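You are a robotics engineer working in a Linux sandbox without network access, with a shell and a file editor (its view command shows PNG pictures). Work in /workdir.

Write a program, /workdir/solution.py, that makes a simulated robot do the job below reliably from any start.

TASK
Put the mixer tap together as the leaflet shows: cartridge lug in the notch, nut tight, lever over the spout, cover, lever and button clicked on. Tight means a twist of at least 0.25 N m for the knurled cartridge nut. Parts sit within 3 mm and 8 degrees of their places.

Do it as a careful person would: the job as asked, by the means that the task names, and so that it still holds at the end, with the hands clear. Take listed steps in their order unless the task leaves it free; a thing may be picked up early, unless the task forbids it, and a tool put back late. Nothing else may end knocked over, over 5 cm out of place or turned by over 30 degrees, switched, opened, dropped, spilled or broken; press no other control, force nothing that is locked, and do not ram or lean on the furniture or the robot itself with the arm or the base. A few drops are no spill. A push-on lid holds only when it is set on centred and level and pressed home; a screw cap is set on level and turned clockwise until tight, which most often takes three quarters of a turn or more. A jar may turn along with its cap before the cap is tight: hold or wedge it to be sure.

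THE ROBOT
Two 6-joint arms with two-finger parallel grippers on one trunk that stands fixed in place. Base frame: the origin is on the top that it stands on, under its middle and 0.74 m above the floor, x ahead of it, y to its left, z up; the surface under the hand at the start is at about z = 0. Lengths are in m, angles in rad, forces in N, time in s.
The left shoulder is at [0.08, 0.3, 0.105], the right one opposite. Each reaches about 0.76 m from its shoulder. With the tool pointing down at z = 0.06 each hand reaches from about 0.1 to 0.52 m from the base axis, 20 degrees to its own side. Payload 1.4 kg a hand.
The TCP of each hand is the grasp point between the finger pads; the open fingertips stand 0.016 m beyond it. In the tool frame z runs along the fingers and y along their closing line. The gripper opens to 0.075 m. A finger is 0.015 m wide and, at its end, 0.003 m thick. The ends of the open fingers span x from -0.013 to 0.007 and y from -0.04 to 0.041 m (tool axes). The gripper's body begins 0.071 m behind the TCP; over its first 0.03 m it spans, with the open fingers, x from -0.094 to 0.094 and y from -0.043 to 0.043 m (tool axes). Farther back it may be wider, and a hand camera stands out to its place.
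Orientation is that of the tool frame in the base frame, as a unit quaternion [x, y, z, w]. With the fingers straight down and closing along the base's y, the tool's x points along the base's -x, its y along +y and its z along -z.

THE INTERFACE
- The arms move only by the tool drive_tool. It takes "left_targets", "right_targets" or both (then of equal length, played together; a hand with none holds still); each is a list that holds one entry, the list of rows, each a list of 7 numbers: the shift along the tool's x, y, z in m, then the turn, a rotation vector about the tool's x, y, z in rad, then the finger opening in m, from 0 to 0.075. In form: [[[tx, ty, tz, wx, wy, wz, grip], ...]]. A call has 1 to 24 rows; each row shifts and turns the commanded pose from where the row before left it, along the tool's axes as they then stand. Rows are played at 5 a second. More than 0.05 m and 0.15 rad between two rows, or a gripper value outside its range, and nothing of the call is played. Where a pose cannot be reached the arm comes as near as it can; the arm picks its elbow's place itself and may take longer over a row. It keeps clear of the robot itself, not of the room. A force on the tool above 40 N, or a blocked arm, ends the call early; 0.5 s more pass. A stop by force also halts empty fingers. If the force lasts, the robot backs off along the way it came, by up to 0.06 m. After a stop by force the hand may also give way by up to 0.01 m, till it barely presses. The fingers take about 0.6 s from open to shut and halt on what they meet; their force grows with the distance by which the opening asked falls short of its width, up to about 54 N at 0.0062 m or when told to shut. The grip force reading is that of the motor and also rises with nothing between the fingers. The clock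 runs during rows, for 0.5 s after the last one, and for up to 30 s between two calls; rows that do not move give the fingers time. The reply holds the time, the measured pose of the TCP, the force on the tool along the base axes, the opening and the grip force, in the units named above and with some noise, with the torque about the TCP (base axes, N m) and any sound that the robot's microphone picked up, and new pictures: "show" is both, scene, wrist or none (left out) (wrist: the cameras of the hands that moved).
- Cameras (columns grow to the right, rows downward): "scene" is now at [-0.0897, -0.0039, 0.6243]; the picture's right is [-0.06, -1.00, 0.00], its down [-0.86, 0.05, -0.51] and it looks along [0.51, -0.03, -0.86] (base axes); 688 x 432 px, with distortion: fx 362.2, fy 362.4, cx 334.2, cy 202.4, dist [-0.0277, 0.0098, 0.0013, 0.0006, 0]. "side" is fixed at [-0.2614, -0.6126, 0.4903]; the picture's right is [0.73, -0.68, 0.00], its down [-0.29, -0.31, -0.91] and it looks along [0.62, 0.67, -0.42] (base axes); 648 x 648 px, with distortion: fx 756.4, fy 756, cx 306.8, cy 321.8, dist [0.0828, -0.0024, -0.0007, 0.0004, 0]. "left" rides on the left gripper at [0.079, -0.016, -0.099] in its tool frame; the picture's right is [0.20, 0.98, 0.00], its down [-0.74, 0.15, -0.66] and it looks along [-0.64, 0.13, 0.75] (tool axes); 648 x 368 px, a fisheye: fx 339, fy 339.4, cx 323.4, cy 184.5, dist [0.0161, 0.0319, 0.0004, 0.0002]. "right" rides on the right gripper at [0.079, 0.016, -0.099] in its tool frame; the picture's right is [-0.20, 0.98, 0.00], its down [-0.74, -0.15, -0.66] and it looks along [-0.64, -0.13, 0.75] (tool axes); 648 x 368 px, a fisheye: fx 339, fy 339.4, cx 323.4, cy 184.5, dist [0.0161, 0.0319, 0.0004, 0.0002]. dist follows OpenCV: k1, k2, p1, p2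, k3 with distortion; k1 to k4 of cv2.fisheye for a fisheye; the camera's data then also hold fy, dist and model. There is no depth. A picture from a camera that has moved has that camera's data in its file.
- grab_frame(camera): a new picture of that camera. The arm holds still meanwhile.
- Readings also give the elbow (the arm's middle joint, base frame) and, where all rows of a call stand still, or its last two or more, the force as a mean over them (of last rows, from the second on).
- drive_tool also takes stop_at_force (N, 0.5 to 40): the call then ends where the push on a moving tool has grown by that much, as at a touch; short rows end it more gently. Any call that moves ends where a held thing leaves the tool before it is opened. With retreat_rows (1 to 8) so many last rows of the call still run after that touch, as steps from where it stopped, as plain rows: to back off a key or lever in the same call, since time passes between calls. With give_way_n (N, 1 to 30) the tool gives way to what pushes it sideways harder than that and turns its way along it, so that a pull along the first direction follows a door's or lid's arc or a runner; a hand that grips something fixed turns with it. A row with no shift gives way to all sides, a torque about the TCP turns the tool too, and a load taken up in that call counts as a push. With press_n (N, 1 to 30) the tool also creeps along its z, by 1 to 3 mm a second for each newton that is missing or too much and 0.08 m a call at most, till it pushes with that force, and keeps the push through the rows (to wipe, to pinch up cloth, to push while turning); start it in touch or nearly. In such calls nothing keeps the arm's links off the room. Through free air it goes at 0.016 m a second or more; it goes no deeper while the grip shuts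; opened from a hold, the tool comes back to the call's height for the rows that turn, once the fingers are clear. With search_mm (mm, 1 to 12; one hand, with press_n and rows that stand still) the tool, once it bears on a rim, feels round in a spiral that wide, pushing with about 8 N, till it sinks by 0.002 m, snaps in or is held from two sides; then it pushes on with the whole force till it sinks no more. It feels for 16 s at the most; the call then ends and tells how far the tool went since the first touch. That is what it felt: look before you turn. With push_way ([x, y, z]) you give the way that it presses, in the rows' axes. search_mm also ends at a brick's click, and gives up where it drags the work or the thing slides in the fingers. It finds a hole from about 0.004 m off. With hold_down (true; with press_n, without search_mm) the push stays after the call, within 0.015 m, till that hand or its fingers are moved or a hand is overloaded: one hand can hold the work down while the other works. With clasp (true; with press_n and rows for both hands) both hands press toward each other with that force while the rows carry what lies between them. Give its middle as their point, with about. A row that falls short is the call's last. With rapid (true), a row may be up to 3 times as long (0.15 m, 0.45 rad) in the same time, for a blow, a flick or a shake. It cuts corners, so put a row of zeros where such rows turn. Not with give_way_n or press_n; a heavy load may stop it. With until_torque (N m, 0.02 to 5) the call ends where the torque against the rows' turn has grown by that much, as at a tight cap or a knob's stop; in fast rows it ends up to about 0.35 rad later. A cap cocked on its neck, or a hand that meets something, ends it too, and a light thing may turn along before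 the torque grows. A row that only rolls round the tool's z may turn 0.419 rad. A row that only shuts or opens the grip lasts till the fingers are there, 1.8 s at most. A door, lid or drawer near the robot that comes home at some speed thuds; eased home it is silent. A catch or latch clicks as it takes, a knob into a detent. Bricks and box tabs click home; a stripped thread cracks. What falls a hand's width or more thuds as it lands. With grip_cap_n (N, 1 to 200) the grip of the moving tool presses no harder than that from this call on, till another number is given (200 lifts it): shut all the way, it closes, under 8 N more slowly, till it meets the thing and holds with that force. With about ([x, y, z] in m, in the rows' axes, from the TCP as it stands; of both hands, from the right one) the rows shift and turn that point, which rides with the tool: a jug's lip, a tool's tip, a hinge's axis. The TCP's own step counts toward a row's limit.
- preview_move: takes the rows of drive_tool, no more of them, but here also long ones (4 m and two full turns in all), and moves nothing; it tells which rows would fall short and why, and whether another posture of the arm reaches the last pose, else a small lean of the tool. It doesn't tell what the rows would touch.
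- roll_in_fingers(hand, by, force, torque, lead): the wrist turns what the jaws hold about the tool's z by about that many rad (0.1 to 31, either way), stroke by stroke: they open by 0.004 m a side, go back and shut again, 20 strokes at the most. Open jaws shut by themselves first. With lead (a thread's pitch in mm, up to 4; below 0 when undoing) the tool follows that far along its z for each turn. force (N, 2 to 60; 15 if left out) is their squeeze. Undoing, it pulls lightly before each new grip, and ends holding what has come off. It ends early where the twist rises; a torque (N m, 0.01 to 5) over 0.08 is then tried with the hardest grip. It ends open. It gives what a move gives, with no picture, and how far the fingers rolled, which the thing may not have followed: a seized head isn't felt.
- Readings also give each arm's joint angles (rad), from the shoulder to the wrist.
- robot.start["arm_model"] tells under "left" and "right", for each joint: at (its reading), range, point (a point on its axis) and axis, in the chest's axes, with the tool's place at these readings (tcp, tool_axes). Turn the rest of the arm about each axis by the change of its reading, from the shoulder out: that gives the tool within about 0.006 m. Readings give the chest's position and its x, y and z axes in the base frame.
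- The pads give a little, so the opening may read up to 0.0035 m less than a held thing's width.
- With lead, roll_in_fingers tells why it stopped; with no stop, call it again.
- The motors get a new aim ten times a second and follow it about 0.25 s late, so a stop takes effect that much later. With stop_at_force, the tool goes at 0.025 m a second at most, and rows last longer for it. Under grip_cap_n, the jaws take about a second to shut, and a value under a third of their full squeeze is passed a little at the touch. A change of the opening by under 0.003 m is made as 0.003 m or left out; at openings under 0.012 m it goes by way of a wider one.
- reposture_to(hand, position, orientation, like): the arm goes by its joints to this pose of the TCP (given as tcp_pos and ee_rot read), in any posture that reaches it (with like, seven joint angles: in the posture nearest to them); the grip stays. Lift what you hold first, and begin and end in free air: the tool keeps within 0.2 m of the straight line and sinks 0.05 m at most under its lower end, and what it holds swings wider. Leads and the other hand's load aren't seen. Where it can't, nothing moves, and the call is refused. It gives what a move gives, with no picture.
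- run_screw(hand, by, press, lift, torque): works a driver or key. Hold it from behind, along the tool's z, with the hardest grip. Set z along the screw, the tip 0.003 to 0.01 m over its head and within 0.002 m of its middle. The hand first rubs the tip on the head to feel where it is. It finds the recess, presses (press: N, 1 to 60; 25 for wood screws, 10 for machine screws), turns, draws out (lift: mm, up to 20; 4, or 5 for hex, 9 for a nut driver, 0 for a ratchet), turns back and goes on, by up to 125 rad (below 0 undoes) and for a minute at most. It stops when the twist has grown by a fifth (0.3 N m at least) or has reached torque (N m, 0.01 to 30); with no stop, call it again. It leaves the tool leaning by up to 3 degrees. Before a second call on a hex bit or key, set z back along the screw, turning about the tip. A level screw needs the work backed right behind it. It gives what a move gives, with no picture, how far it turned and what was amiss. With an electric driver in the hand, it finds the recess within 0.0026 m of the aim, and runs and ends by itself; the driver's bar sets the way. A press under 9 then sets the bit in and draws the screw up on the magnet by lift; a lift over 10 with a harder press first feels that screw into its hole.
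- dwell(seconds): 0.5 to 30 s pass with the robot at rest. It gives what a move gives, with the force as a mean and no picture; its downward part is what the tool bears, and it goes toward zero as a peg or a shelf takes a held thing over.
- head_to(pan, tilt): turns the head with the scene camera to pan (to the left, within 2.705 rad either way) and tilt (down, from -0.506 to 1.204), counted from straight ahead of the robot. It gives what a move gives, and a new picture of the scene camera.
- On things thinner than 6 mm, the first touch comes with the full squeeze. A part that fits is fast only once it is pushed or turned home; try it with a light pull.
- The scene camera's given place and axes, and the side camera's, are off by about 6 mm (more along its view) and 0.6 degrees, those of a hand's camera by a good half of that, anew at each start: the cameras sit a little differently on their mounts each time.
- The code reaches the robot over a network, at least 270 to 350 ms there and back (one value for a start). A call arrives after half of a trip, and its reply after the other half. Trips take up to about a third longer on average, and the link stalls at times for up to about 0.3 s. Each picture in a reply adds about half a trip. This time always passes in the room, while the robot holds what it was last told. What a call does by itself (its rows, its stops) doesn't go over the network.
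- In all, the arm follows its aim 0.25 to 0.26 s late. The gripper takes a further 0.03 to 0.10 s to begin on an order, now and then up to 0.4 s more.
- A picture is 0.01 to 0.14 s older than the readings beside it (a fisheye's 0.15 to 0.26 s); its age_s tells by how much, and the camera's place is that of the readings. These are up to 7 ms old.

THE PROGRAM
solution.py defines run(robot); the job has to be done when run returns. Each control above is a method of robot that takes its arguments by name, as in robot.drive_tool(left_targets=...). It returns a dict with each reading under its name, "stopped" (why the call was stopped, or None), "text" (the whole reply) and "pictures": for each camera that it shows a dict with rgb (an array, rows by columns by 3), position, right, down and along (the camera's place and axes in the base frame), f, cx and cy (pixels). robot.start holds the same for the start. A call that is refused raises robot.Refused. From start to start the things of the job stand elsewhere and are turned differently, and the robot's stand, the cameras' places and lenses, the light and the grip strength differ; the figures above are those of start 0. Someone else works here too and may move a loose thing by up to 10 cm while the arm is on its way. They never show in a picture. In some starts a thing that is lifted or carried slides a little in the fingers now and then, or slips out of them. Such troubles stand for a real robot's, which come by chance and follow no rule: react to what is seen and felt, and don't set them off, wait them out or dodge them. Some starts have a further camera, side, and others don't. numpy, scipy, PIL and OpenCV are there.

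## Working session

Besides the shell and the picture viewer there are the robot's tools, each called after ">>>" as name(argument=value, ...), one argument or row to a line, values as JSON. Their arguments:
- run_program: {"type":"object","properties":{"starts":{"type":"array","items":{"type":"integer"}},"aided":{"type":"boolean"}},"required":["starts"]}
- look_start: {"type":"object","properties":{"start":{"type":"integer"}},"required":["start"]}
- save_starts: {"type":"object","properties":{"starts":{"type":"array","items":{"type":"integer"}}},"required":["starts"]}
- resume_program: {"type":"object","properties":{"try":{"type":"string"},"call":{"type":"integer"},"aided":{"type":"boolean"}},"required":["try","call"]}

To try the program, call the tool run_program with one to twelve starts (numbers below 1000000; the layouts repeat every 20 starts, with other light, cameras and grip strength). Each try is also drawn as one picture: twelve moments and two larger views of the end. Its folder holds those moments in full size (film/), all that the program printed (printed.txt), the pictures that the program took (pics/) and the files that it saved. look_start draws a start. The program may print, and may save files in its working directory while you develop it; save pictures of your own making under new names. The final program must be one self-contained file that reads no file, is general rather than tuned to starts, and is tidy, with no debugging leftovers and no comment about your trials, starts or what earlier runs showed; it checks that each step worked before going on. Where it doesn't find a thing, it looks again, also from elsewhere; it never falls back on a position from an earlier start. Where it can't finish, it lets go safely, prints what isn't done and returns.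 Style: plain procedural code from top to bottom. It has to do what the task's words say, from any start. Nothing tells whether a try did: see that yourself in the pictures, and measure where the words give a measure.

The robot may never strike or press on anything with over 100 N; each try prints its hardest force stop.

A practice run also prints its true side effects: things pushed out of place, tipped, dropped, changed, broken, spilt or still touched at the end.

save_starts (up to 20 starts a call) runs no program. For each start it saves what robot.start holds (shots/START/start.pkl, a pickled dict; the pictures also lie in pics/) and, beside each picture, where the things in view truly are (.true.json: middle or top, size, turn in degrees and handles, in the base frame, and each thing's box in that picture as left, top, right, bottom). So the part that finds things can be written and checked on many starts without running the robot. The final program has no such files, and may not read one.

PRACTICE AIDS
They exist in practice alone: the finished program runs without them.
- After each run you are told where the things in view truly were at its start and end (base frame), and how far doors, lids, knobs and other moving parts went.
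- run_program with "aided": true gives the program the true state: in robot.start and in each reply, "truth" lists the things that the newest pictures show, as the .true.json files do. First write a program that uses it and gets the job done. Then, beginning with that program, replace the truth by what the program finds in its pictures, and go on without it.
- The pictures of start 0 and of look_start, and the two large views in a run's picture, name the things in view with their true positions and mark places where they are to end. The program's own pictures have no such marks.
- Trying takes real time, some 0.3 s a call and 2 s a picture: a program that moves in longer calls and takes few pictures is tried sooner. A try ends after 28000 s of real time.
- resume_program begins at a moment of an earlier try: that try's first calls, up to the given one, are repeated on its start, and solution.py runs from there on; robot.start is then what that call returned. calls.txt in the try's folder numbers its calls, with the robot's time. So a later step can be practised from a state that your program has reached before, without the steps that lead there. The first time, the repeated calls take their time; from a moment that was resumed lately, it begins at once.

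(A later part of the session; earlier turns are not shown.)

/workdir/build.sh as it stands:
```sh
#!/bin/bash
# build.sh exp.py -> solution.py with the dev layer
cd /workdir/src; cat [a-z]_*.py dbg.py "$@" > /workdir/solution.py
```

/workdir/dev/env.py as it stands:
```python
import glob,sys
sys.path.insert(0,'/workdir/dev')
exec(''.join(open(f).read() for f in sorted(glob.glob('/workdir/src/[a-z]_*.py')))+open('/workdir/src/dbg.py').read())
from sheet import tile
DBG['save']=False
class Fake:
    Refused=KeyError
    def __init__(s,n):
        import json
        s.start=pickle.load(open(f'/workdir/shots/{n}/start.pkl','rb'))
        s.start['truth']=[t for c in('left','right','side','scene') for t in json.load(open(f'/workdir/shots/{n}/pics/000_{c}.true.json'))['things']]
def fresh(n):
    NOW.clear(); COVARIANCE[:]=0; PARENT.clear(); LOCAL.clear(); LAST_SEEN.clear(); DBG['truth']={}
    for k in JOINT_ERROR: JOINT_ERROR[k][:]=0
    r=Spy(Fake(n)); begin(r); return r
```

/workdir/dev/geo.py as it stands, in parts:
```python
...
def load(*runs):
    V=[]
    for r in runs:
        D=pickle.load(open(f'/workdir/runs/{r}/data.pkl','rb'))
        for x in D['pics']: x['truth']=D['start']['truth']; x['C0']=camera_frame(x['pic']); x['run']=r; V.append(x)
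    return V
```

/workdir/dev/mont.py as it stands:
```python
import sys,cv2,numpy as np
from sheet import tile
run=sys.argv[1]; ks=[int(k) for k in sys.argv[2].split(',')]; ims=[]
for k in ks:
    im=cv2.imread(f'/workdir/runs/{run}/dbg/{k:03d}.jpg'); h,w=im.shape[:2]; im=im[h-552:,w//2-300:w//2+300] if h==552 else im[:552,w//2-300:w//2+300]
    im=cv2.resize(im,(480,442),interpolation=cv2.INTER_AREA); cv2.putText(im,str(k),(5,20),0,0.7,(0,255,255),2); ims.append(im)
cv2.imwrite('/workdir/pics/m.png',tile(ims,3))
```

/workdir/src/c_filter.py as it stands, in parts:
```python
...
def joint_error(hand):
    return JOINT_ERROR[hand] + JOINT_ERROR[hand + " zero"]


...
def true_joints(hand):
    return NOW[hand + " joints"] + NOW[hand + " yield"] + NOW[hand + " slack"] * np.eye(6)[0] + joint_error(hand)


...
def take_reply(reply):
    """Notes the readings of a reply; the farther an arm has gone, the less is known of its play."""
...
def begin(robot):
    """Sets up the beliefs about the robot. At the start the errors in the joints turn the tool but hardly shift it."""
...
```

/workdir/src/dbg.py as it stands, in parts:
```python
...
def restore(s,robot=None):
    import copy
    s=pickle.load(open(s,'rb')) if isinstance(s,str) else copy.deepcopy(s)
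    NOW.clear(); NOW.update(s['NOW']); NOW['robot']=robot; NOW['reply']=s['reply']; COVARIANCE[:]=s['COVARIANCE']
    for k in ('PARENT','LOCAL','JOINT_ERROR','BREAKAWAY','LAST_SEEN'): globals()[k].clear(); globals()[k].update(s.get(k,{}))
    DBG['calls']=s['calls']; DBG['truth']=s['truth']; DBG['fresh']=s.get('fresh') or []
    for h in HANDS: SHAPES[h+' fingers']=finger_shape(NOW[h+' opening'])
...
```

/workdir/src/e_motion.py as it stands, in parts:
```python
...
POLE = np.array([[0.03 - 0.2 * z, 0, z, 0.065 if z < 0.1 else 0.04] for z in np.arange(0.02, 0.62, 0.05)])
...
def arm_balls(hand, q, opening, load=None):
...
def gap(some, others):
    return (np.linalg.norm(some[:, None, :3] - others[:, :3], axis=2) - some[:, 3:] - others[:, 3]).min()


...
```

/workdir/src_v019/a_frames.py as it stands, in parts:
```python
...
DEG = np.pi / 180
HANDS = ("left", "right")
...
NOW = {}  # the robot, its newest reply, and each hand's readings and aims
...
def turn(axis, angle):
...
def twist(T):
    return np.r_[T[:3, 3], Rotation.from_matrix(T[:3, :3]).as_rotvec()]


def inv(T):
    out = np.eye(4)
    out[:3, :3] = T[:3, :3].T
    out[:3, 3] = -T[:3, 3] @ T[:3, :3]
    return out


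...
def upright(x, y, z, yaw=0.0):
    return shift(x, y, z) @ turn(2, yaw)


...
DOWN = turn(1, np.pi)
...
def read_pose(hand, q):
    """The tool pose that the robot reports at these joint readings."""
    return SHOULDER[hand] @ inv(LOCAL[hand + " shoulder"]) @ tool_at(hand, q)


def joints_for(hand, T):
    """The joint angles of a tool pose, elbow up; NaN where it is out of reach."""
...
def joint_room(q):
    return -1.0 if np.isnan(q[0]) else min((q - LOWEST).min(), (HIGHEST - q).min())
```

```bash
cd /workdir && cut -c1-200 runs/021_start0/log.txt | grep -v "turn " | head -190
```

```text
c0 == calibrate(): sim 0s real 0s cpu 0s pics 0
c0 calibrate
c1   found left tray [0.264, 0.22, 0.0] yaw -0 tilt 0  e[-6.4 -0.3  0. ] t0/0
c1   found right tray [0.267, -0.256, 0.0] yaw 180 tilt 0  e[-3.5  3.7  0. ] t0/0
c1   found tap [0.257, 0.016, -0.0] yaw -118 tilt 0  e[-4.7  1.8 -0.1] y0 t0/0
c1   pic 0 scene 3.1s: 
c4   found seal [0.184, 0.186, 0.005] yaw -3 tilt 0  e[-0.6  1.2  0. ] t0/0
c4   found cartridge [0.26, 0.256, 0.005] yaw 91 tilt 0  e[-0.5  1.5 -0. ] y1 t0/0
c4   found nut [0.349, 0.191, 0.005] yaw -167 tilt 0  e[-1.   1.2  0.1] t0/0
c4   pic 1 left 4.1s: left tr 0.83/54
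c7   found cover [0.344, -0.219, 0.005] yaw 101 tilt 0  e[-0.5  1.5 -0. ] t0/0
c7   found button [0.21, -0.303, 0.005] yaw 77 tilt 0  e[ 0.   1.8 -0. ] t0/0
c7   pic 2 left 3.3s: left tr 0.83/32|right t 0.84/64|tap 0.71/246|seal 0.76/49
c9   pic 3 left 1.7s: left tr 0.84/76|tap 0.57/89|seal 0.82/49|cartrid 0.69/120|nut 0.79/37 e[-0.4  0.6  0.1] t0/0
c13   found lever [0.249, -0.225, 0.005] yaw 180 tilt 0  e[-0.9  0.3 -0.1] y-0 t0/0
c13   found rod [0.359, -0.304, 0.005] yaw 114 tilt 0  e[-1.1  1.2 -0. ] t0/0
c13   pic 4 right 1.9s: right t 0.81/64|tap 0.78/36|cover 0.69/109|button 0.75/64
c15   pic 5 right 0.2s: left tr 0.78/42|right t 0.84/47|tap 0.76/252|nut 0.76/76 e[-0.2 -0.4  0.1] t0/0|lever 0.74/112|button 0.76/65
c17   pic 6 right 0.1s: right t 0.84/72|cover 0.76/50|lever 0.75/109|button 0.76/63|rod 0.76/53
c17 == fit_part('seal',): sim 64s real 93s cpu 17s pics 7
c17 fit_part seal
c18   pic 7 scene 0.2s: left tr 0.81/94|right t 0.82/61|tap 0.76/313|seal 0.81/49 e[-0.6 -0.5 -0.2] t0/0|cartrid 0.70/121|nut 0.77/76|cover 0.80/74|lever 0.79/140|button 0.74/65
c18   fetch seal
c18     grip seal left lean 10 yaw -3
c22     pic 8 left 0.1s: left tr 0.73/45|tap 0.63/169|seal 0.75/49 e[-0.1 -0.6 -0.1] t0/0|cartrid 0.67/15|nut 0.79/76
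c24     pic 9 left 0.1s: left tr 0.72/42|tap 0.62/78|seal 0.72/49 e[ 0.  -0.7 -0.1] t0/0|nut 0.81/65
c31     pic 10 left 0.2s: left tr 0.70/46|tap 0.67/193|cartrid 0.74/46|nut 0.81/76|seal 0.74/38 e[-0.  -0.9 -0.2] t1/1
c33   pic 11 left 0.2s: left tr 0.69/14|right t 0.81/65|tap 0.69/196 e[-0.3 -0.4 -0. ] y0 t0/0|lever 0.69/141|button 0.67/65|seal 0.73/38 e[-0.6 -0.7 -0.5] t0/1
c33   line_up seal 0.115
c36     pic 12 left 0.3s: left tr 0.55/12|right t 0.83/60|tap 0.68/189 e[-0.4 -0.2 -0. ] y0 t0/0|lever 0.70/139|button 0.68/65|seal 0.78/38 e[-0.6 -0.  -0.2] t0/1
c42   -> rel [ -0.2  -0.1 114.6] tilt 0.1 yaw 60.3 F [0.4, -0.2, 0.0] w 0.0332
c42   lower seal
c45   -> rel [ -0.   -0.2 107.8] tilt 0.1 yaw 60.3 F [-0.1, 0.0, 1.8] w 0.0332
c47   confirm seal left 0.084
c48     pic 13 left 0.1s: right t 0.82/73|tap 0.68/205|seal 0.78/30 e[-0.1 -1.  -1.3] t0/0|cover 0.75/35|lever 0.68/145|button 0.67/65
c48   -> rel [ 0.1  0.  82.7] tilt 0.3 yaw 0.0 F [-1.5, 1.0, -1.1] w 0.0472
c48 == fit_part('cartridge',): sim 116s real 170s cpu 20s pics 14
c48 fit_part cartridge
c49   pic 14 scene 0.2s: left tr 0.72/80|right t 0.78/87|tap 0.76/300|seal 0.81/29|cartrid 0.72/121 e[ 0.5 -0.3  0.1] y1 t0/0|nut 0.75/52|cover 0.79/142|lever 0.69/142|button 0.72/65|rod 0.80/56
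c49   fetch cartridge
c49     find_lug
c52       pic 15 left 0.1s: left tr 0.83/49|cartrid 0.75/124 e[ 0.5 -0.1  0. ] y-0 t0/0|nut 0.81/40
c52       pic 16 left 0.1s: left tr 0.84/49|cartrid 0.77/125 e[ 0.7  0.9 -0.3] y-1 t1/0|nut 0.81/40
c52     -> [0.261, 0.255, 0.005] yaw 89 tilt 1
c52     grip cartridge left lean 21 yaw 89
c54     pic 17 left 0.1s: left tr 0.82/46|cartrid 0.75/110 e[ 0.3  0.4 -0.2] y-0 t1/0
c56     pic 18 left 0.1s: left tr 0.83/39|cartrid 0.70/122 e[ 0.2  0.6 -0.4] y0 t1/0
c63     pic 19 left 0.2s: left tr 0.83/42|cartrid 0.65/98 e[-1.   0.7 -1. ] y0 t1/0
c66   pic 20 left 0.2s: right t 0.83/56|tap 0.71/91 e[-0.5 -0.6 -0. ] y0 t0/0|seal 0.64/17|cover 0.74/133|lever 0.63/43|rod 0.74/58|cartrid 0.67/98 e[-0.6 -1.2 -0.1] y-0 t1/2
c66   line_up cartridge 0.115
c71     pic 21 left 0.2s: right t 0.83/59|tap 0.62/108 e[-0.5 -0.6  0. ] y0 t0/0|cover 0.76/133|lever 0.75/46|rod 0.74/58|cartrid 0.68/99 e[-0.9 -0.8  0.5] y0 t1/2
c77   -> rel [ -0.1  -0.1 114.2] tilt 0.2 yaw 0.1 F [0.6, 0.4, -0.4] w 0.0231
c77   lower cartridge
c83   -> rel [  0.1   0.6 102.6] tilt 0.1 yaw 0.0 F [-0.1, -0.1, -0.2] w 0.0231
c83   push_home cartridge
c84     bear 8 7 rel [-0.3  0.1 98.2] tilt 0.7 yaw -0.9 F [1.5, -0.8, 5.0] w 0.0231
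c85     bear 4.0 1 rel [ 0.1  0.  98.4] tilt 0.6 yaw -0.9 F [-0.1, -0.4, 0.7] w 0.0231
c86     bear 0 1 rel [ 0.3  0.4 98.8] tilt 0.6 yaw -0.9 F [-1.1, 0.3, -3.4] w 0.0231
c86   -> rel [ 0.3  0.4 98.8] tilt 0.6 yaw -0.9 F [-1.1, 0.3, -3.4] w 0.0231
c86   push_home cartridge
c87     bear 18 7 rel [-0.1 -0.7 93.7] tilt 0.9 yaw -0.4 F [-0.6, -0.7, 15.5] w 0.0231
c88     bear 22 7 rel [-0.5 -0.7 93.2] tilt 1.0 yaw -0.4 F [-0.6, 0.2, 18.9] w 0.0231
c89     bear 11.0 1 rel [ 0.2 -0.1 94.5] tilt 0.7 yaw -0.4 F [-1.2, -1.5, 7.5] w 0.0231
c90     bear 0 1 rel [ 0.8  0.2 95.6] tilt 0.5 yaw -0.4 F [-1.2, -0.2, -2.6] w 0.0231
c90   -> rel [ 0.8  0.2 95.6] tilt 0.5 yaw -0.4 F [-1.2, -0.2, -2.6] w 0.0231
c92   confirm cartridge left 0.096
c93     pic 22 left 0.2s: right t 0.83/76|tap 0.71/95|cartrid 0.60/92 e[-1.7 -0.8  0.1] y1 t1/1|cover 0.77/134|lever 0.75/70|rod 0.69/58
c93   -> rel [-0.1 -0.2 96.1] tilt 0.6 yaw 0.6 F [-2.5, 1.5, -2.6] w 0.0381
c93 == fit_part('nut',): sim 193s real 290s cpu 23s pics 23
c93 fit_part nut
c94   pic 23 scene 0.2s: left tr 0.73/90|right t 0.79/87|tap 0.74/280|cartrid 0.67/80|nut 0.78/76 e[-0.  -1.2  0.3] t0/0|cover 0.80/142|lever 0.68/142|button 0.73/65|rod 0.79/56
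c94   fetch nut
c94     grip nut left lean 20 yaw -117
c96     pic 24 left 0.2s: left tr 0.75/42|right t 0.69/33|tap 0.59/198|nut 0.79/76 e[-0.  -1.2  0.2] t0/0|cover 0.58/41|lever 0.72/108|button 0.66/44
c98     pic 25 left 0.2s: left tr 0.79/34|right t 0.79/12|tap 0.57/120|nut 0.81/76 e[-0.  -1.1  0.2] t0/0|cover 0.60/32|lever 0.59/96
c102     pic 26 left 0.3s: left tr 0.80/36|right t 0.62/19|tap 0.62/156|lever 0.69/109|button 0.69/28|nut 0.81/66 e[ 0.2 -0.5  1. ] t0/0
c104   pic 27 left 0.3s: right t 0.82/48|tap 0.71/97 e[-0.6 -0.7  0. ] y0 t0/0|cartrid 0.64/60|lever 0.68/143|button 0.64/65|rod 0.72/58|nut 0.69/66 e[-0.5 -0.1  0.7] t1/1
c104   line_up nut 0.157
c108     pic 28 left 0.3s: right t 0.83/47|tap 0.68/105 e[-0.6 -0.7  0.1] y0 t0/0|cartrid 0.59/57|lever 0.70/140|button 0.66/65|rod 0.71/58|nut 0.68/66 e[-0.9 -0.8  0.4] t0/0
c113   -> rel [ -0.1   0.1 156.6] tilt 0.1 yaw 0.1 F [-0.7, -0.3, -0.7] w 0.05
c113   line_up nut 0.12
c117     pic 29 left 0.3s: right t 0.82/49|tap 0.70/124 e[-0.6 -0.6  0.1] y0 t0/0|cartrid 0.61/21|cover 0.69/81|lever 0.70/100|button 0.67/65|rod 0.74/58|nut 0.73/59 e[-0.6 -0.6  0.1] t0/0
c123   -> rel [ -0.4  -0.3 119.6] tilt 0.2 yaw 0.2 F [-0.3, -0.5, -0.5] w 0.05
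c123   lower nut
c131   -> rel [ -0.6  -0.  108. ] tilt 0.2 yaw 0.4 F [1.0, -1.2, 0.9] w 0.05
c133   confirm nut left 0.108
c134     pic 30 left 0.2s: right t 0.84/75|tap 0.71/58|cartrid 0.66/43|nut 0.81/47 e[-0.6  0.4  0.1] t0/0|cover 0.73/134|lever 0.71/94|button 0.63/65|rod 0.71/58
c134   -> rel [ -0.5  -0.5 108. ] tilt 0.2 yaw 0.0 F [-0.4, 0.3, -0.3] w 0.0638
c134 == screw_nut(): sim 253s real 381s cpu 26s pics 31
c134 screw_nut
c135   pic 31 scene 0.2s: left tr 0.75/82|right t 0.79/87|tap 0.75/222|cartrid 0.80/16|nut 0.75/45 e[-0.5  0.  -0.2] t0/0|cover 0.79/142|lever 0.67/142|button 0.73/65|rod 0.79/56
c135   stroke left [  15.   35. -150.]
c135   grip nut left lean 15 yaw -58
c137   pic 32 left 0.2s: right t 0.83/74|tap 0.70/95 e[-0.6 -0.7  0.1] y0 t0/0|cartrid 0.71/45|nut 0.80/56 e[-0.6  0.2 -0. ] t0/0|cover 0.76/133|lever 0.69/114|button 0.68/65|rod 0.72/47
c139   pic 33 left 0.2s: right t 0.82/52|tap 0.72/142 e[-0.6 -0.7  0.1] y0 t0/0|cartrid 0.62/45|nut 0.77/54 e[-0.7  0.2  0.2] t0/0|cover 0.71/105|lever 0.73/66|button 0.65/65|rod 0.77/16
c146   pic 34 left 0.1s: left tr 0.82/70|tap 0.61/84 e[-0.5 -0.6  0.1] y0 t0/0|cartrid 0.61/42|nut 0.78/48 e[-0.6 -0.2  0.1] t0/0
c155   pic 35 left 0.1s: left tr 0.84/68|tap 0.62/81 e[-0.5 -0.6  0.1] y0 t0/0|cartrid 0.68/43|nut 0.78/60 e[-0.6 -0.3  0.4] t0/0
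c163   pic 36 left 0.1s: left tr 0.84/69|tap 0.64/79 e[-0.5 -0.6  0.1] y0 t0/0|cartrid 0.66/44|nut 0.76/60 e[-0.6 -0.3  0.6] t0/0
c166   ! drive_tool stopped in row 24 (left hand): the torque grew by the amount asked; the commanded pose is now the measured one
c170   pic 37 left 0.1s: left tr 0.83/68|tap 0.63/84 e[-0.5 -0.6  0.1] y0 t0/0|cartrid 0.69/43|nut 0.75/59 e[-0.6 -0.3 -0.1] t0/0
c203   pic 38 left 0.1s: left tr 0.83/68|tap 0.62/82 e[-0.4 -0.6  0.1] y0 t0/0|cartrid 0.66/45|nut 0.75/57 e[-0.6 -0.3  0.1] t0/0
c236   pic 39 left 0.2s: left tr 0.83/67|tap 0.62/82 e[-0.4 -0.6  0.1] y0 t0/0|cartrid 0.67/46|nut 0.77/57 e[-0.5 -0.3  0.3] t0/0
c269   pic 40 left 0.2s: left tr 0.84/67|tap 0.62/84 e[-0.4 -0.6  0.1] y0 t0/0|cartrid 0.68/46|nut 0.77/57 e[-0.5 -0.5 -0.2] t0/0
c280   confirm nut left 0.1035
c281     pic 41 left 0.2s: left tr 0.85/77|tap 0.71/54|cartrid 0.64/47|nut 0.77/59 e[-0.8 -0.2 -0.2] t0/0
c281   -> rel [  0.3  -0.2 103.8] tilt 0.3 yaw -0.0 F [-1.0, 2.5, -2.9] w 0.0657
c281 nut turns 2.99 twist 0.67
c281 == fit_part('cover',): sim 488s real 802s cpu 30s pics 42
c281 fit_part cover
c282   pic 42 scene 0.2s: left tr 0.75/88|right t 0.79/87|tap 0.74/195|cartrid 0.78/47|nut 0.78/46|cover 0.80/142 e[-0.9 -1.1  0. ] t0/0|lever 0.68/142|button 0.73/65|rod 0.79/56
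c282   fetch cover
c282     grip cover right lean 20 yaw -78
c285     pic 43 right 0.2s: right t 0.84/49|cover 0.77/133 e[-0.7 -1.   0. ] t0/0|lever 0.72/147|button 0.71/65|rod 0.72/58
c287     pic 44 right 0.1s: right t 0.84/60|cover 0.75/129 e[-0.6 -1.   0. ] t0/0|lever 0.72/131|button 0.69/63|rod 0.74/18
c292     pic 45 right 0.3s: right t 0.84/39|lever 0.70/147|button 0.74/65|rod 0.69/50|cover 0.78/116 e[-0.8 -1.2 -0.5] t0/0
c295   pic 46 right 0.3s: left tr 0.80/48|tap 0.74/24 e[-0.5 -0.5  0.1] y0 t0/0|cartrid 0.71/24|nut 0.74/33|cover 0.76/116 e[-1.1 -0.3 -0.5] t0/0
c295   line_up cover 0.157
c299     pic 47 right 0.3s: left tr 0.81/46|tap 0.73/39 e[-0.5 -0.6  0.1] y0 t0/0|nut 0.77/36|cover 0.77/116 e[-1.2 -0.5 -0.3] t0/0
c303   -> rel [  0.2   0.2 156.6] tilt 0.2 yaw 9.5 F [0.8, -0.2, -0.7] w 0.0566
c303   line_up cover 0.131
c306     pic 48 right 0.3s: left tr 0.84/44|tap 0.71/71 e[-0.4 -0.6  0.1] y0 t0/0|nut 0.76/24|cover 0.77/116 e[-1.6 -0.4  0.2] t0/0
c306   -> rel [  0.3   0.  131.2] tilt 0.3 yaw 9.3 F [-0.3, -0.4, -0.2] w 0.0566
c306   lower cover
c327   -> rel [  0.4   0.  100.8] tilt 0.2 yaw 9.2 F [-0.5, -1.6, 2.1] w 0.0566
c327   push_home cover
c328     bear 10 2 rel [ 1.2 -0.3 99.6] tilt 0.4 yaw 9.3 F [-0.9, 0.6, 10.1] w 0.0566
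c329     bear 15 2 rel [ 1.3 -0.4 99.2] tilt 0.5 yaw 9.3 F [0.9, 0.1, 15.5] w 0.0566
c330     ! drive_tool heard: snap
c330     bear 20 2 rel [ 1.4 -0.7 97.4] tilt 0.6 yaw 9.3 F [0.4, 1.1, 19.4] w 0.0566
c331     bear 10.0 1 rel [ 0.9 -0.4 98.4] tilt 0.4 yaw 9.3 F [0.6, 0.8, 9.1] w 0.0566
c332     bear 0 1 rel [ 0.3 -0.3 99.7] tilt 0.1 yaw 9.3 F [-1.5, 0.6, -1.0] w 0.0566
c332   -> rel [ 0.3 -0.3 99.7] tilt 0.1 yaw 9.3 F [-1.5, 0.6, -1.0] w 0.0566
c334   confirm cover right 0.1
c335     pic 49 right 0.1s: left tr 0.84/73|tap 0.61/29|cartrid 0.72/36|cover 0.73/101 e[-0.   0.1  0.3] t1/0
c335   -> rel [ -0.3   0.2 100.3] tilt 0.3 yaw 0.0 F [0.4, 0.0, 0.4] w 0.0748
c335 == fit_part('lever',): sim 573s real 937s cpu 34s pics 50
c335 fit_part lever
c336   pic 50 scene 0.1s: left tr 0.79/93|right t 0.78/76|tap 0.77/190|cover 0.73/68|lever 0.75/142 e[-0.1 -1.1 -0.1] y-0 t0/0|button 0.73/65|rod 0.80/56
c336   fetch lever
c336     grip lever right lean 25 yaw -30
c338     pic 51 right 0.1s: right t 0.84/62|lever 0.71/125 e[ 0.1 -1.2 -0.1] y-0 t0/0|button 0.79/65|rod 0.66/58
c340     pic 52 right 0.1s: right t 0.84/56|lever 0.69/132 e[ 0.1 -1.2 -0.1] y-0 t0/0|button 0.78/65|rod 0.71/16
c347     pic 53 right 0.3s: right t 0.84/59|rod 0.67/58|lever 0.69/116 e[ 0.2 -1.4  0.1] y1 t1/0
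c349   pic 54 right 0.2s: left tr 0.84/60|right t 0.78/14|cartrid 0.81/37|cover 0.74/103|lever 0.75/116 e[0.4 0.1 0.7] y-0 t0/1
c349   line_up lever 0.157
c354     pic 55 right 0.3s: left tr 0.84/60|right t 0.78/14|tap 0.74/26 e[-0.2 -0.6  0. ] y0 t0/0|cartrid 0.76/12|cover 0.71/82|lever 0.73/117 e[ 0.5  0.  -0.6] y-0 t0/1
c360   -> rel [  0.3  -0.2 156.5] tilt 0.2 yaw -0.0 F [-0.4, 0.1, 0.0] w 0.0409
c360   lower lever
c372   -> rel [ -0.7  -0.  139.1] tilt 0.2 yaw -0.0 F [-0.2, 1.3, 0.2] w 0.0409
c372   push_home lever
c373     bear 10 2 rel [ -0.1  -0.7 137.2] tilt 0.3 yaw 0.0 F [-0.4, 0.4, 9.9] w 0.0409
c374     bear 15 2 rel [  0.2  -1.  136.6] tilt 0.5 yaw -0.0 F [0.2, 1.0, 12.9] w 0.0409
c375     bear 20 2 rel [  0.3  -1.4 135.9] tilt 0.6 yaw 0.0 F [0.0, -0.5, 18.1] w 0.0409
c376     ! drive_tool heard: snap
c376     bear 25 2 rel [  2.2  -1.8 131.6] tilt 1.4 yaw 0.0 F [-0.6, -0.7, 22.1] w 0.0409
c377     bear 12.5 1 rel [ -0.3  -0.8 136. ] tilt 0.4 yaw -0.1 F [-0.3, 0.1, 11.5] w 0.0409
c378     bear 0 1 rel [ -1.    0.1 137.4] tilt 0.1 yaw -0.0 F [0.3, 1.5, 0.1] w 0.0409
c378   -> rel [ -1.    0.1 137.4] tilt 0.1 yaw -0.0 F [0.3, 1.5, 0.1] w 0.0409
c380   confirm lever right 0.138
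c381     pic 56 right 0.1s: left tr 0.85/56|right t 0.77/12|cover 0.74/34|lever 0.73/122 e[ 0.5 -0.  -0.2] y1 t1/0
c381   -> rel [ -1.2   0.5 137.7] tilt 0.8 yaw 0.6 F [-0.5, -0.3, 0.3] w 0.0748
c381 == fit_part('button',): sim 642s real 1055s cpu 36s pics 57
c381 fit_part button
c382   pic 57 scene 0.2s: left tr 0.78/93|right t 0.78/78|tap 0.76/178|cover 0.72/59|lever 0.74/108|button 0.72/65 e[-0.4 -0.7  0. ] t0/0|rod 0.80/56
c382   fetch button
c382     grip button right lean 25 yaw -63
c384     pic 58 right 0.1s: right t 0.84/47|button 0.81/65 e[-0.2 -0.7  0. ] t0/0|rod 0.66/57
c386     pic 59 right 0.1s: right t 0.84/41|button 0.80/65 e[-0.2 -0.7  0. ] t0/0|rod 0.64/53
c391     pic 60 right 0.2s: right t 0.84/45|rod 0.64/57|button 0.81/46 e[-0.1 -1.1 -0. ] t1/1
c393   pic 61 right 0.2s: left tr 0.83/53|cover 0.66/20|lever 0.68/112|button 0.82/46 e[-1.5 -0.9  0.9] t1/1
c393   line_up button 0.17200000000000001
c397     pic 62 right 0.2s: left tr 0.82/56|cover 0.68/46|lever 0.75/94|button 0.80/46 e[-1.9 -0.9  1.2] t0/1
c403   -> rel [  0.3  -0.1 172.6] tilt 0.1 yaw -60.8 F [-0.3, -0.4, -0.3] w 0.0181
c403   lower button
c409   -> rel [ -0.1   0.3 165. ] tilt 0.3 yaw -61.1 F [0.4, -0.4, 1.5] w 0.0181
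c409   push_home button
c410     bear 10 2 rel [  0.3  -0.4 163.7] tilt 0.1 yaw -61.0 F [-0.8, -1.4, 6.9] w 0.0181
c411     bear 15 2 rel [  0.5  -0.6 163.1] tilt 0.1 yaw -61.0 F [-0.6, -0.6, 12.5] w 0.0181
c412     bear 20 2 rel [  0.8  -1.1 162.1] tilt 0.4 yaw -60.9 F [-1.0, -1.1, 16.9] w 0.0181
c413     ! drive_tool heard: snap
c413     bear 25 2 rel [  2.4  -1.4 157.1] tilt 1.4 yaw -60.9 F [-2.2, -1.8, 21.6] w 0.0181
c414     bear 12.5 1 rel [  0.5  -0.7 162.1] tilt 0.4 yaw -61.0 F [-1.2, -2.6, 9.0] w 0.0181
c415     bear 0 1 rel [  0.   -0.2 163.9] tilt 0.0 yaw -61.0 F [-0.8, -1.7, -2.2] w 0.0179
c415   -> rel [  0.   -0.2 163.9] tilt 0.0 yaw -61.0 F [-0.8, -1.7, -2.2] w 0.0179
c417   confirm button right 0.163
c418     pic 63 right 0.1s: left tr 0.84/54|cover 0.71/14|lever 0.73/66|button 0.74/64 e[-0.3 -1.2  1.1] t1/0
c418   -> rel [  0.2  -0.2 164.1] tilt 0.9 yaw 0.0 F [0.0, -0.2, 0.7] w 0.0748
c418 == fit_part('rod',): sim 699s real 1157s cpu 38s pics 64
c418 fit_part rod
c419   pic 64 scene 0.2s: left tr 0.80/93|right t 0.80/77|tap 0.77/183|cover 0.69/59|lever 0.75/121|button 0.71/65|rod 0.81/56 e[-0.7 -0.8 -0.2] t0/0
```

```bash
cd /workdir/dev && python3 mont.py 021_start3 73,74,75,76,77,78 && cp ../pics/m.png ../pics/m1.png && python3 mont.py 021_start2 67,68,69,70,71 && awk '/fit_part..rod/{p=1} p' ../runs/021_start2/log.txt | cut -c1-230 | head -20
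```

```text
c351 == fit_part('rod',): sim 614s real 976s cpu 40s pics 64
c351 fit_part rod
c352   pic 64 scene 0.2s: left tr 0.83/96|right t 0.84/64|tap 0.78/160|cover 0.71/71|lever 0.75/118|button 0.70/65|rod 0.81/56 e[-0.6 -1.  -0.1] t0/0
c352   fetch rod
c352     grip rod right lean 30 yaw -57
c354     pic 65 right 0.1s: right t 0.78/12|rod 0.77/49 e[-0.6 -1.  -0.2] t0/0
c356     pic 66 right 0.1s: right t 0.83/31|rod 0.66/57 e[-0.5 -1.  -0.2] t0/0
c363     pic 67 right 0.2s: right t 0.81/16|rod 0.71/65 e[-1.  -0.4 -0.9] t0/0
c365   pic 68 right 0.2s: left tr 0.83/28|right t 0.81/17|lever 0.74/40|button 0.75/64|rod 0.78/29 e[ 1.6 -0.4  0.3] t1/1
c365   line_up rod 0.07500000000000001
c368     SLID rod [0. 0. 0. 0. 0. 0.] 0.00 pic 69
c368     pic 69 right 0.1s: left tr 0.82/33|right t 0.81/19|cover 0.66/15|lever 0.69/59|button 0.70/64
c368   -> rel [-44.3   0.1  74.5] tilt 0.1 yaw -20.2 F [1.2, 2.3, 1.7] w 0.0126
c368   lower rod
c380   -> rel [-42.6   0.6  56.6] tilt 0.2 yaw -20.2 F [1.7, 1.3, 1.6] w 0.0129
c382   confirm rod right 0.035
c383     pic 70 right 0.1s: left tr 0.82/26|right t 0.81/17|lever 0.76/32|button 0.74/64
c386     pic 71 right 0.2s: left tr 0.84/60|tap 0.71/162|cover 0.72/87|lever 0.71/114|button 0.76/55|rod 0.72/54 e[ 0.8 -0.2 -0.2] t0/0
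c386   -> rel [-43.6   0.   34.7] tilt 0.3 yaw -0.0 F [0.6, -0.8, 0.8] w 0.0747
c386 == clear_hands(): sim 670s real 1060s cpu 42s pics 72
```

View /workdir/pics/m1.png

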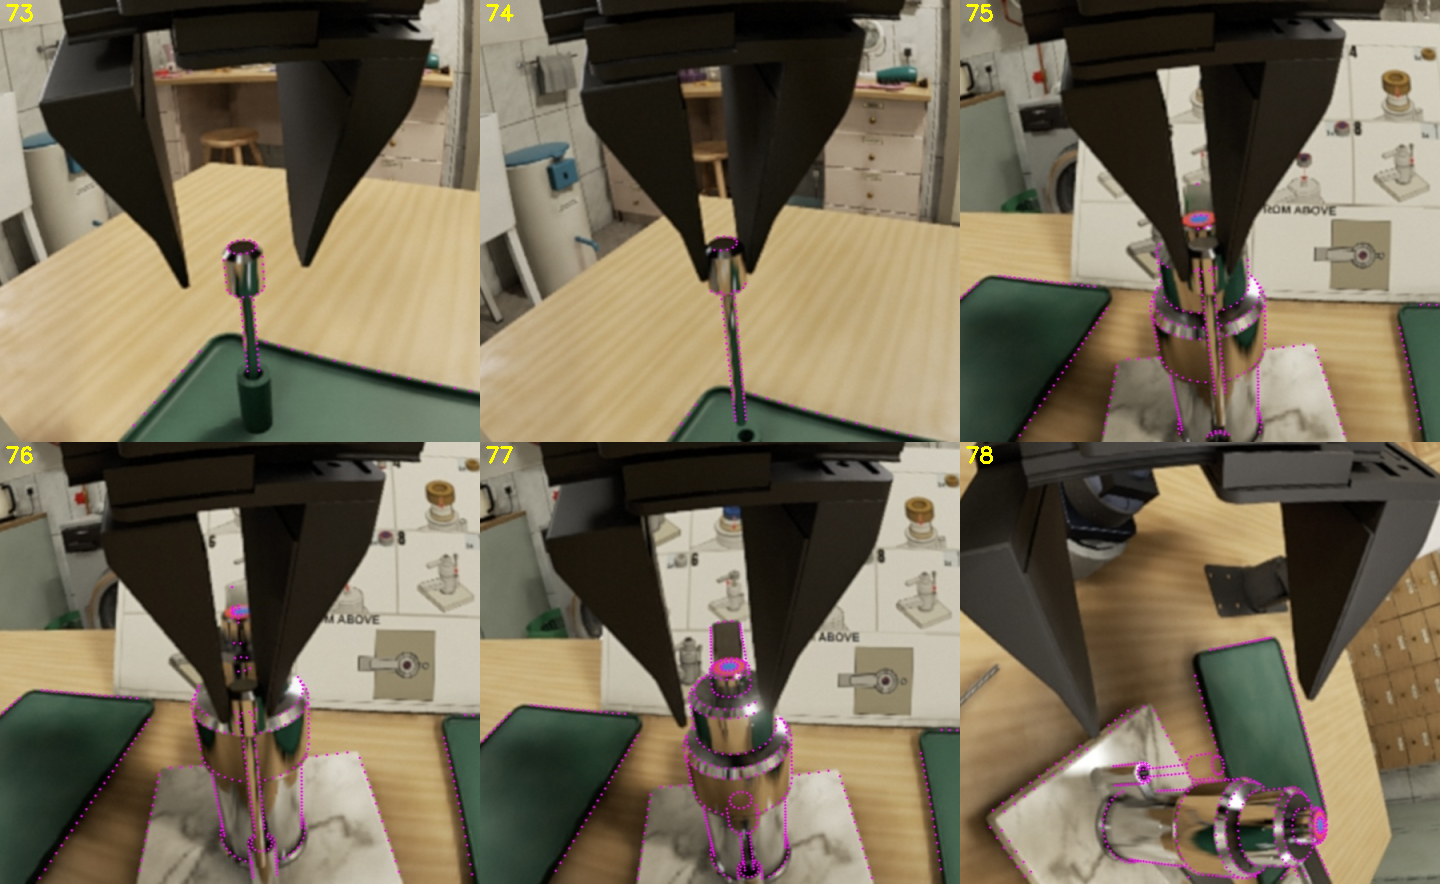

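View /workdir/pics/m.png

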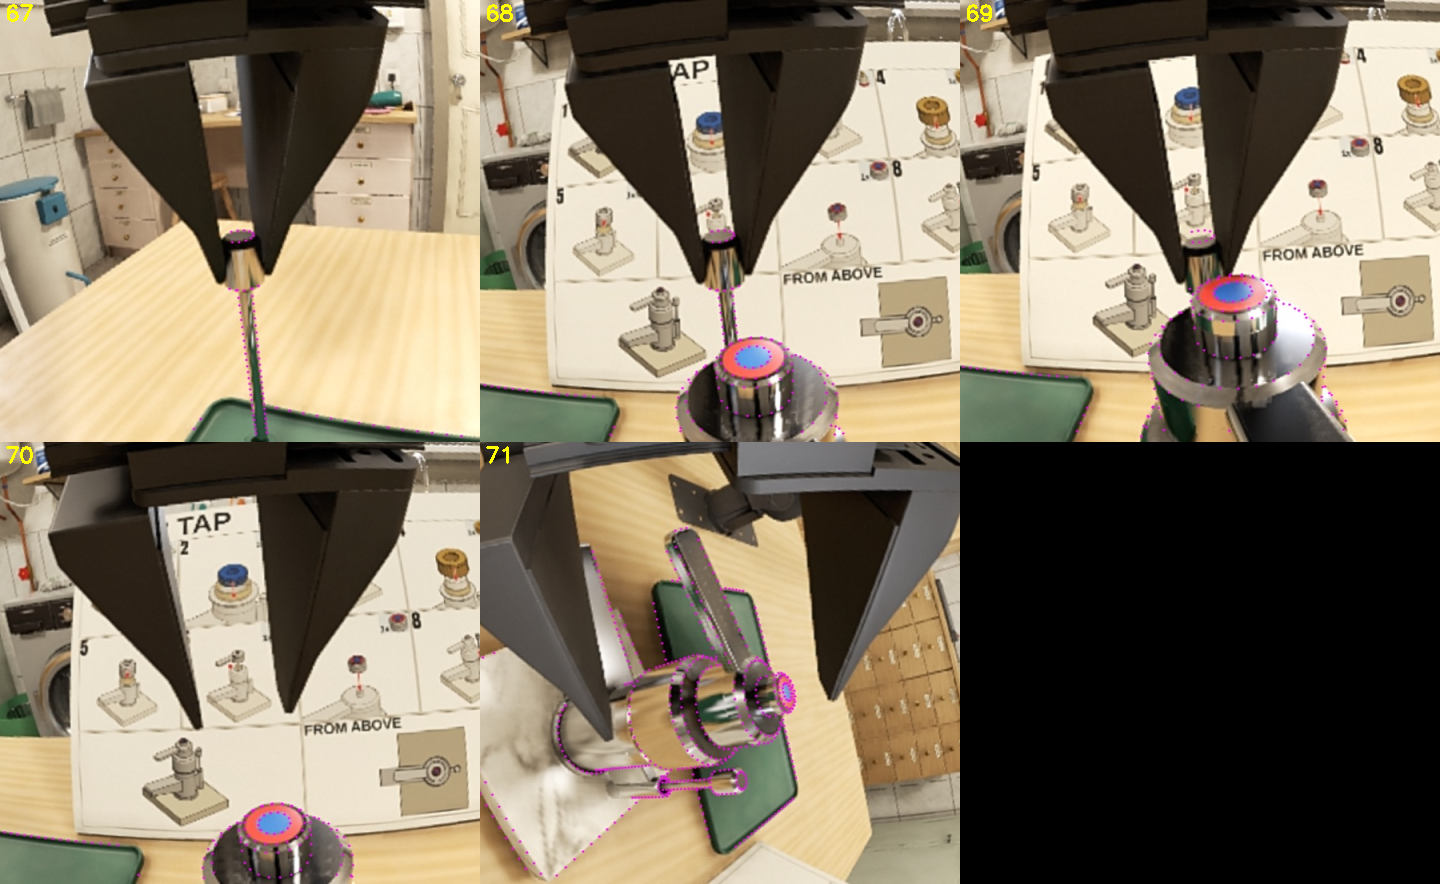

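```bash
cd /workdir && cat > dev/t2.py <<'E'
exec(open("/workdir/dev/env.py").read())
log=pickle.load(open('/workdir/runs/021_start16/log.pkl','rb'))
restore('/workdir/runs/021_start16/cp_406.pkl')
for e in log:
    if 388<=e['call']<=412 and 'time_s' in e['r']:
        r=e['r']; take_reply(r); q=NOW['right joints']; b=arm_balls('right',q,NOW['right opening'])
        D=np.linalg.norm(b[14:,None,:3]-b[:6,:3],axis=2)-b[14:,3:]-b[:6,3]; i,j=np.unravel_index(D.argmin(),D.shape)
        bt=arm_balls('right',true_joints('right'),NOW['right opening'])
        print(e['call'],e['n'],(q/DEG).round(1),'gap read',(D.min()*1000).round(1),i+14,j,'true',round(gap(bt[14:],bt[:6])*1000,1),'cam',b[16,:3].round(3),'OUT' if 'out of reach' in r['text'] else '')
print(joint_error('right')/DEG)
E
python3 dev/t2.py; grep -l "meet the robot" runs/*/printed.txt runs/*/log.txt 2>/dev/null | head -20
```

```text
389 drive_tool [-12.  -29.6 137.2  51.7  12.3  27.7] gap read 18.8 16 1 true 21.2 cam [ 0.14 -0.36  0.14] 
391 drive_tool [-12.1 -26.8 146.7  40.   12.3  28. ] gap read 15.8 16 1 true 18.6 cam [ 0.14 -0.36  0.09] 
393 drive_tool [-12.2 -27.3 147.7  39.2  12.6  28.4] gap read 15.4 16 1 true 18.3 cam [ 0.14 -0.36  0.09] 
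394 drive_tool [-12.5 -27.4 147.3  39.4  12.6  28.5] gap read 16.1 16 1 true 19.0 cam [ 0.14 -0.36  0.09] 
395 drive_tool [-12.5 -27.4 147.3  39.4  12.6  28.5] gap read 16.1 16 1 true 19.0 cam [ 0.14 -0.36  0.09] OUT
396 drive_tool [-12.5 -27.4 147.3  39.5  12.7  28.5] gap read 16.1 16 1 true 18.9 cam [ 0.14 -0.36  0.09] 
397 drive_tool [-12.5 -27.4 147.2  39.4  12.7  28.5] gap read 16.3 16 1 true 19.2 cam [ 0.14 -0.36  0.09] 
398 drive_tool [-12.5 -29.3 137.5  50.6  12.6  28.4] gap read 21.6 16 1 true 24.1 cam [ 0.14 -0.36  0.13] 
400 reposture_to [-12.4 -29.3 137.5  50.6  12.6  28.4] gap read 21.7 16 1 true 24.1 cam [ 0.14 -0.36  0.13] 
401 drive_tool [-12.4 -30.  137.6  51.   12.6  28.4] gap read 20.0 16 1 true 22.4 cam [ 0.14 -0.36  0.14] 
403 drive_tool [-12.4 -28.9 143.5  44.6  12.6  28.4] gap read 14.6 16 1 true 17.4 cam [ 0.14 -0.36  0.11] OUT
404 drive_tool [-12.4 -28.7 143.5  44.5  12.6  28.4] gap read 14.6 16 1 true 17.4 cam [ 0.14 -0.36  0.11] 
405 drive_tool [-12.4 -28.7 143.5  44.5  12.6  28.4] gap read 14.6 16 1 true 17.3 cam [ 0.14 -0.36  0.11] 
406 drive_tool [-12.4 -29.4 135.   54.   12.6  28.4] gap read 23.3 16 1 true 25.5 cam [ 0.14 -0.36  0.15] 
408 reposture_to [-12.4 -29.4 135.   54.   12.6  28.4] gap read 23.3 16 1 true 25.5 cam [ 0.14 -0.36  0.15] 
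409 drive_tool [-12.5 -30.1 137.7  51.9  12.6  28.5] gap read 17.4 16 1 true 19.8 cam [ 0.14 -0.36  0.14] 
411 drive_tool [-12.5 -29.4 142.2  46.8  12.6  28.5] gap read 13.2 16 1 true 15.9 cam [ 0.14 -0.36  0.11] OUT
412 drive_tool [-12.6 -29.4 142.4  46.4  12.7  28.5] gap read 13.6 16 1 true 16.3 cam [ 0.14 -0.36  0.11] 
[ 0.15  0.12  0.29 -0.69  0.04  1.27]
runs/004_start0/printed.txt
runs/021_start16/printed.txt
runs/021_start16/log.txt
```

View /workdir/runs/021_start16/film.png

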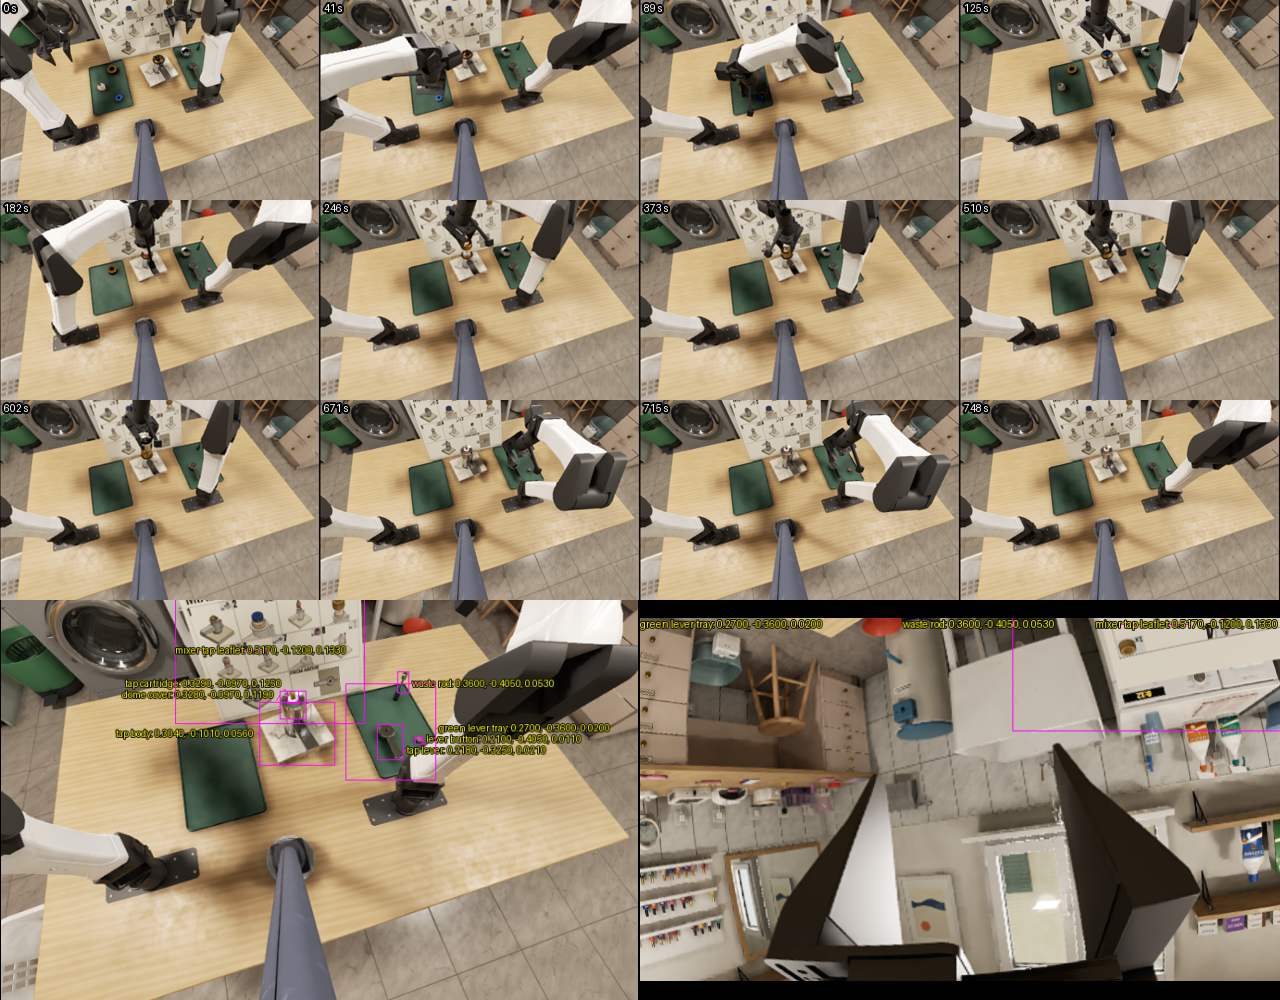

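```bash
cd /workdir && cat > src/x1.py <<'E'


def main(robot):
    begin(robot); out=[]; R=np.random.default_rng(1)
    for hand in HANDS:
        T0=read_pose(hand,NOW[hand+' joints']); n=0
        while n<450:
            s=1 if hand=='left' else -1
            T=upright(R.uniform(0.08,0.4),s*R.uniform(-0.15,0.5),R.uniform(0.01,0.2),R.uniform(-np.pi,np.pi))@turn(1,-R.uniform(-0.3,1.0))@DOWN
            q=joints_for(hand,T)
            if joint_room(q)<0.08: continue
            b=arm_balls(hand,q,0.06); g1,g2=gap(b[14:],b[:6]),gap(b[2:],POLE)
            if (b[7:,2]-b[7:,3]).min()<-0.005: continue
            if not((-0.0<g1<0.06 and g2>0.06) if n<320 else (-0.01<g2<0.05 and g1>0.06)): continue
            row=[*twist(inv(T0)@read_pose(hand,q)).tolist(),0.06]
            try: r=robot.r.preview_move(**{hand+'_targets':[[row]]})
            except robot.Refused as e: print('ref',e); continue
            out.append((hand,q,g1,g2,r['text'])); n+=1
            if n<3: print(r['text'])
    pickle.dump(out,open('prev.pkl','wb'))
E
./build.sh x1.py
```

```text
(no output)
```

>>> run_program(
  starts=[0],
  aided=true,
)

```text
start 0: the program ran to its end; ended at 344 s after 900 calls; force stops 0; side effects: none; picture: runs/022_start0/film.png
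truly, at the start (base frame, m): tap body middle [0.25, -0.007, 0.056], turned -28.0 degrees; seal plate middle [0.185, 0.185, 0.011], turned -90.0 degrees; tap cartridge middle [0.26, 0.253, 0.034], turned -180.0 degrees; waste rod middle [0.36, -0.305, 0.053], turned -90.0 degrees; knurled cartridge nut middle [0.35, 0.19, 0.017], turned -90.0 degrees; dome cover middle [0.345, -0.22, 0.024], turned -90.0 degrees; tap lever middle [0.217, -0.225, 0.021], turned -90.0 degrees; lever button middle [0.21, -0.305, 0.011], turned -90.0 degrees; green lever tray middle [0.27, -0.26, 0.02], turned -90.0 degrees; green cartridge tray middle [0.27, 0.22, 0.006], turned -90.0 degrees; mixer tap leaflet middle [0.517, -0.02, 0.133], turned -90.0 degrees
truly, at the end (base frame, m): tap body middle [0.25, -0.007, 0.056], turned -28.0 degrees; seal plate middle [0.185, 0.185, 0.011], turned -90.0 degrees; tap cartridge middle [0.26, 0.253, 0.034], turned -180.0 degrees; waste rod middle [0.36, -0.305, 0.053], turned -90.0 degrees; knurled cartridge nut middle [0.35, 0.19, 0.017], turned -90.0 degrees; dome cover middle [0.345, -0.22, 0.024], turned -90.0 degrees; tap lever middle [0.217, -0.225, 0.021], turned -90.0 degrees; lever button middle [0.21, -0.305, 0.011], turned -90.0 degrees; green lever tray middle [0.27, -0.26, 0.02], turned -90.0 degrees; green cartridge tray middle [0.27, 0.22, 0.006], turned -90.0 degrees; mixer tap leaflet middle [0.517, -0.02, 0.133], turned -90.0 degrees
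every row is in reach
every row is in reach
every row is in reach
every row is in reach
c0 == end: sim 0s real 324s cpu 5s pics 0
```

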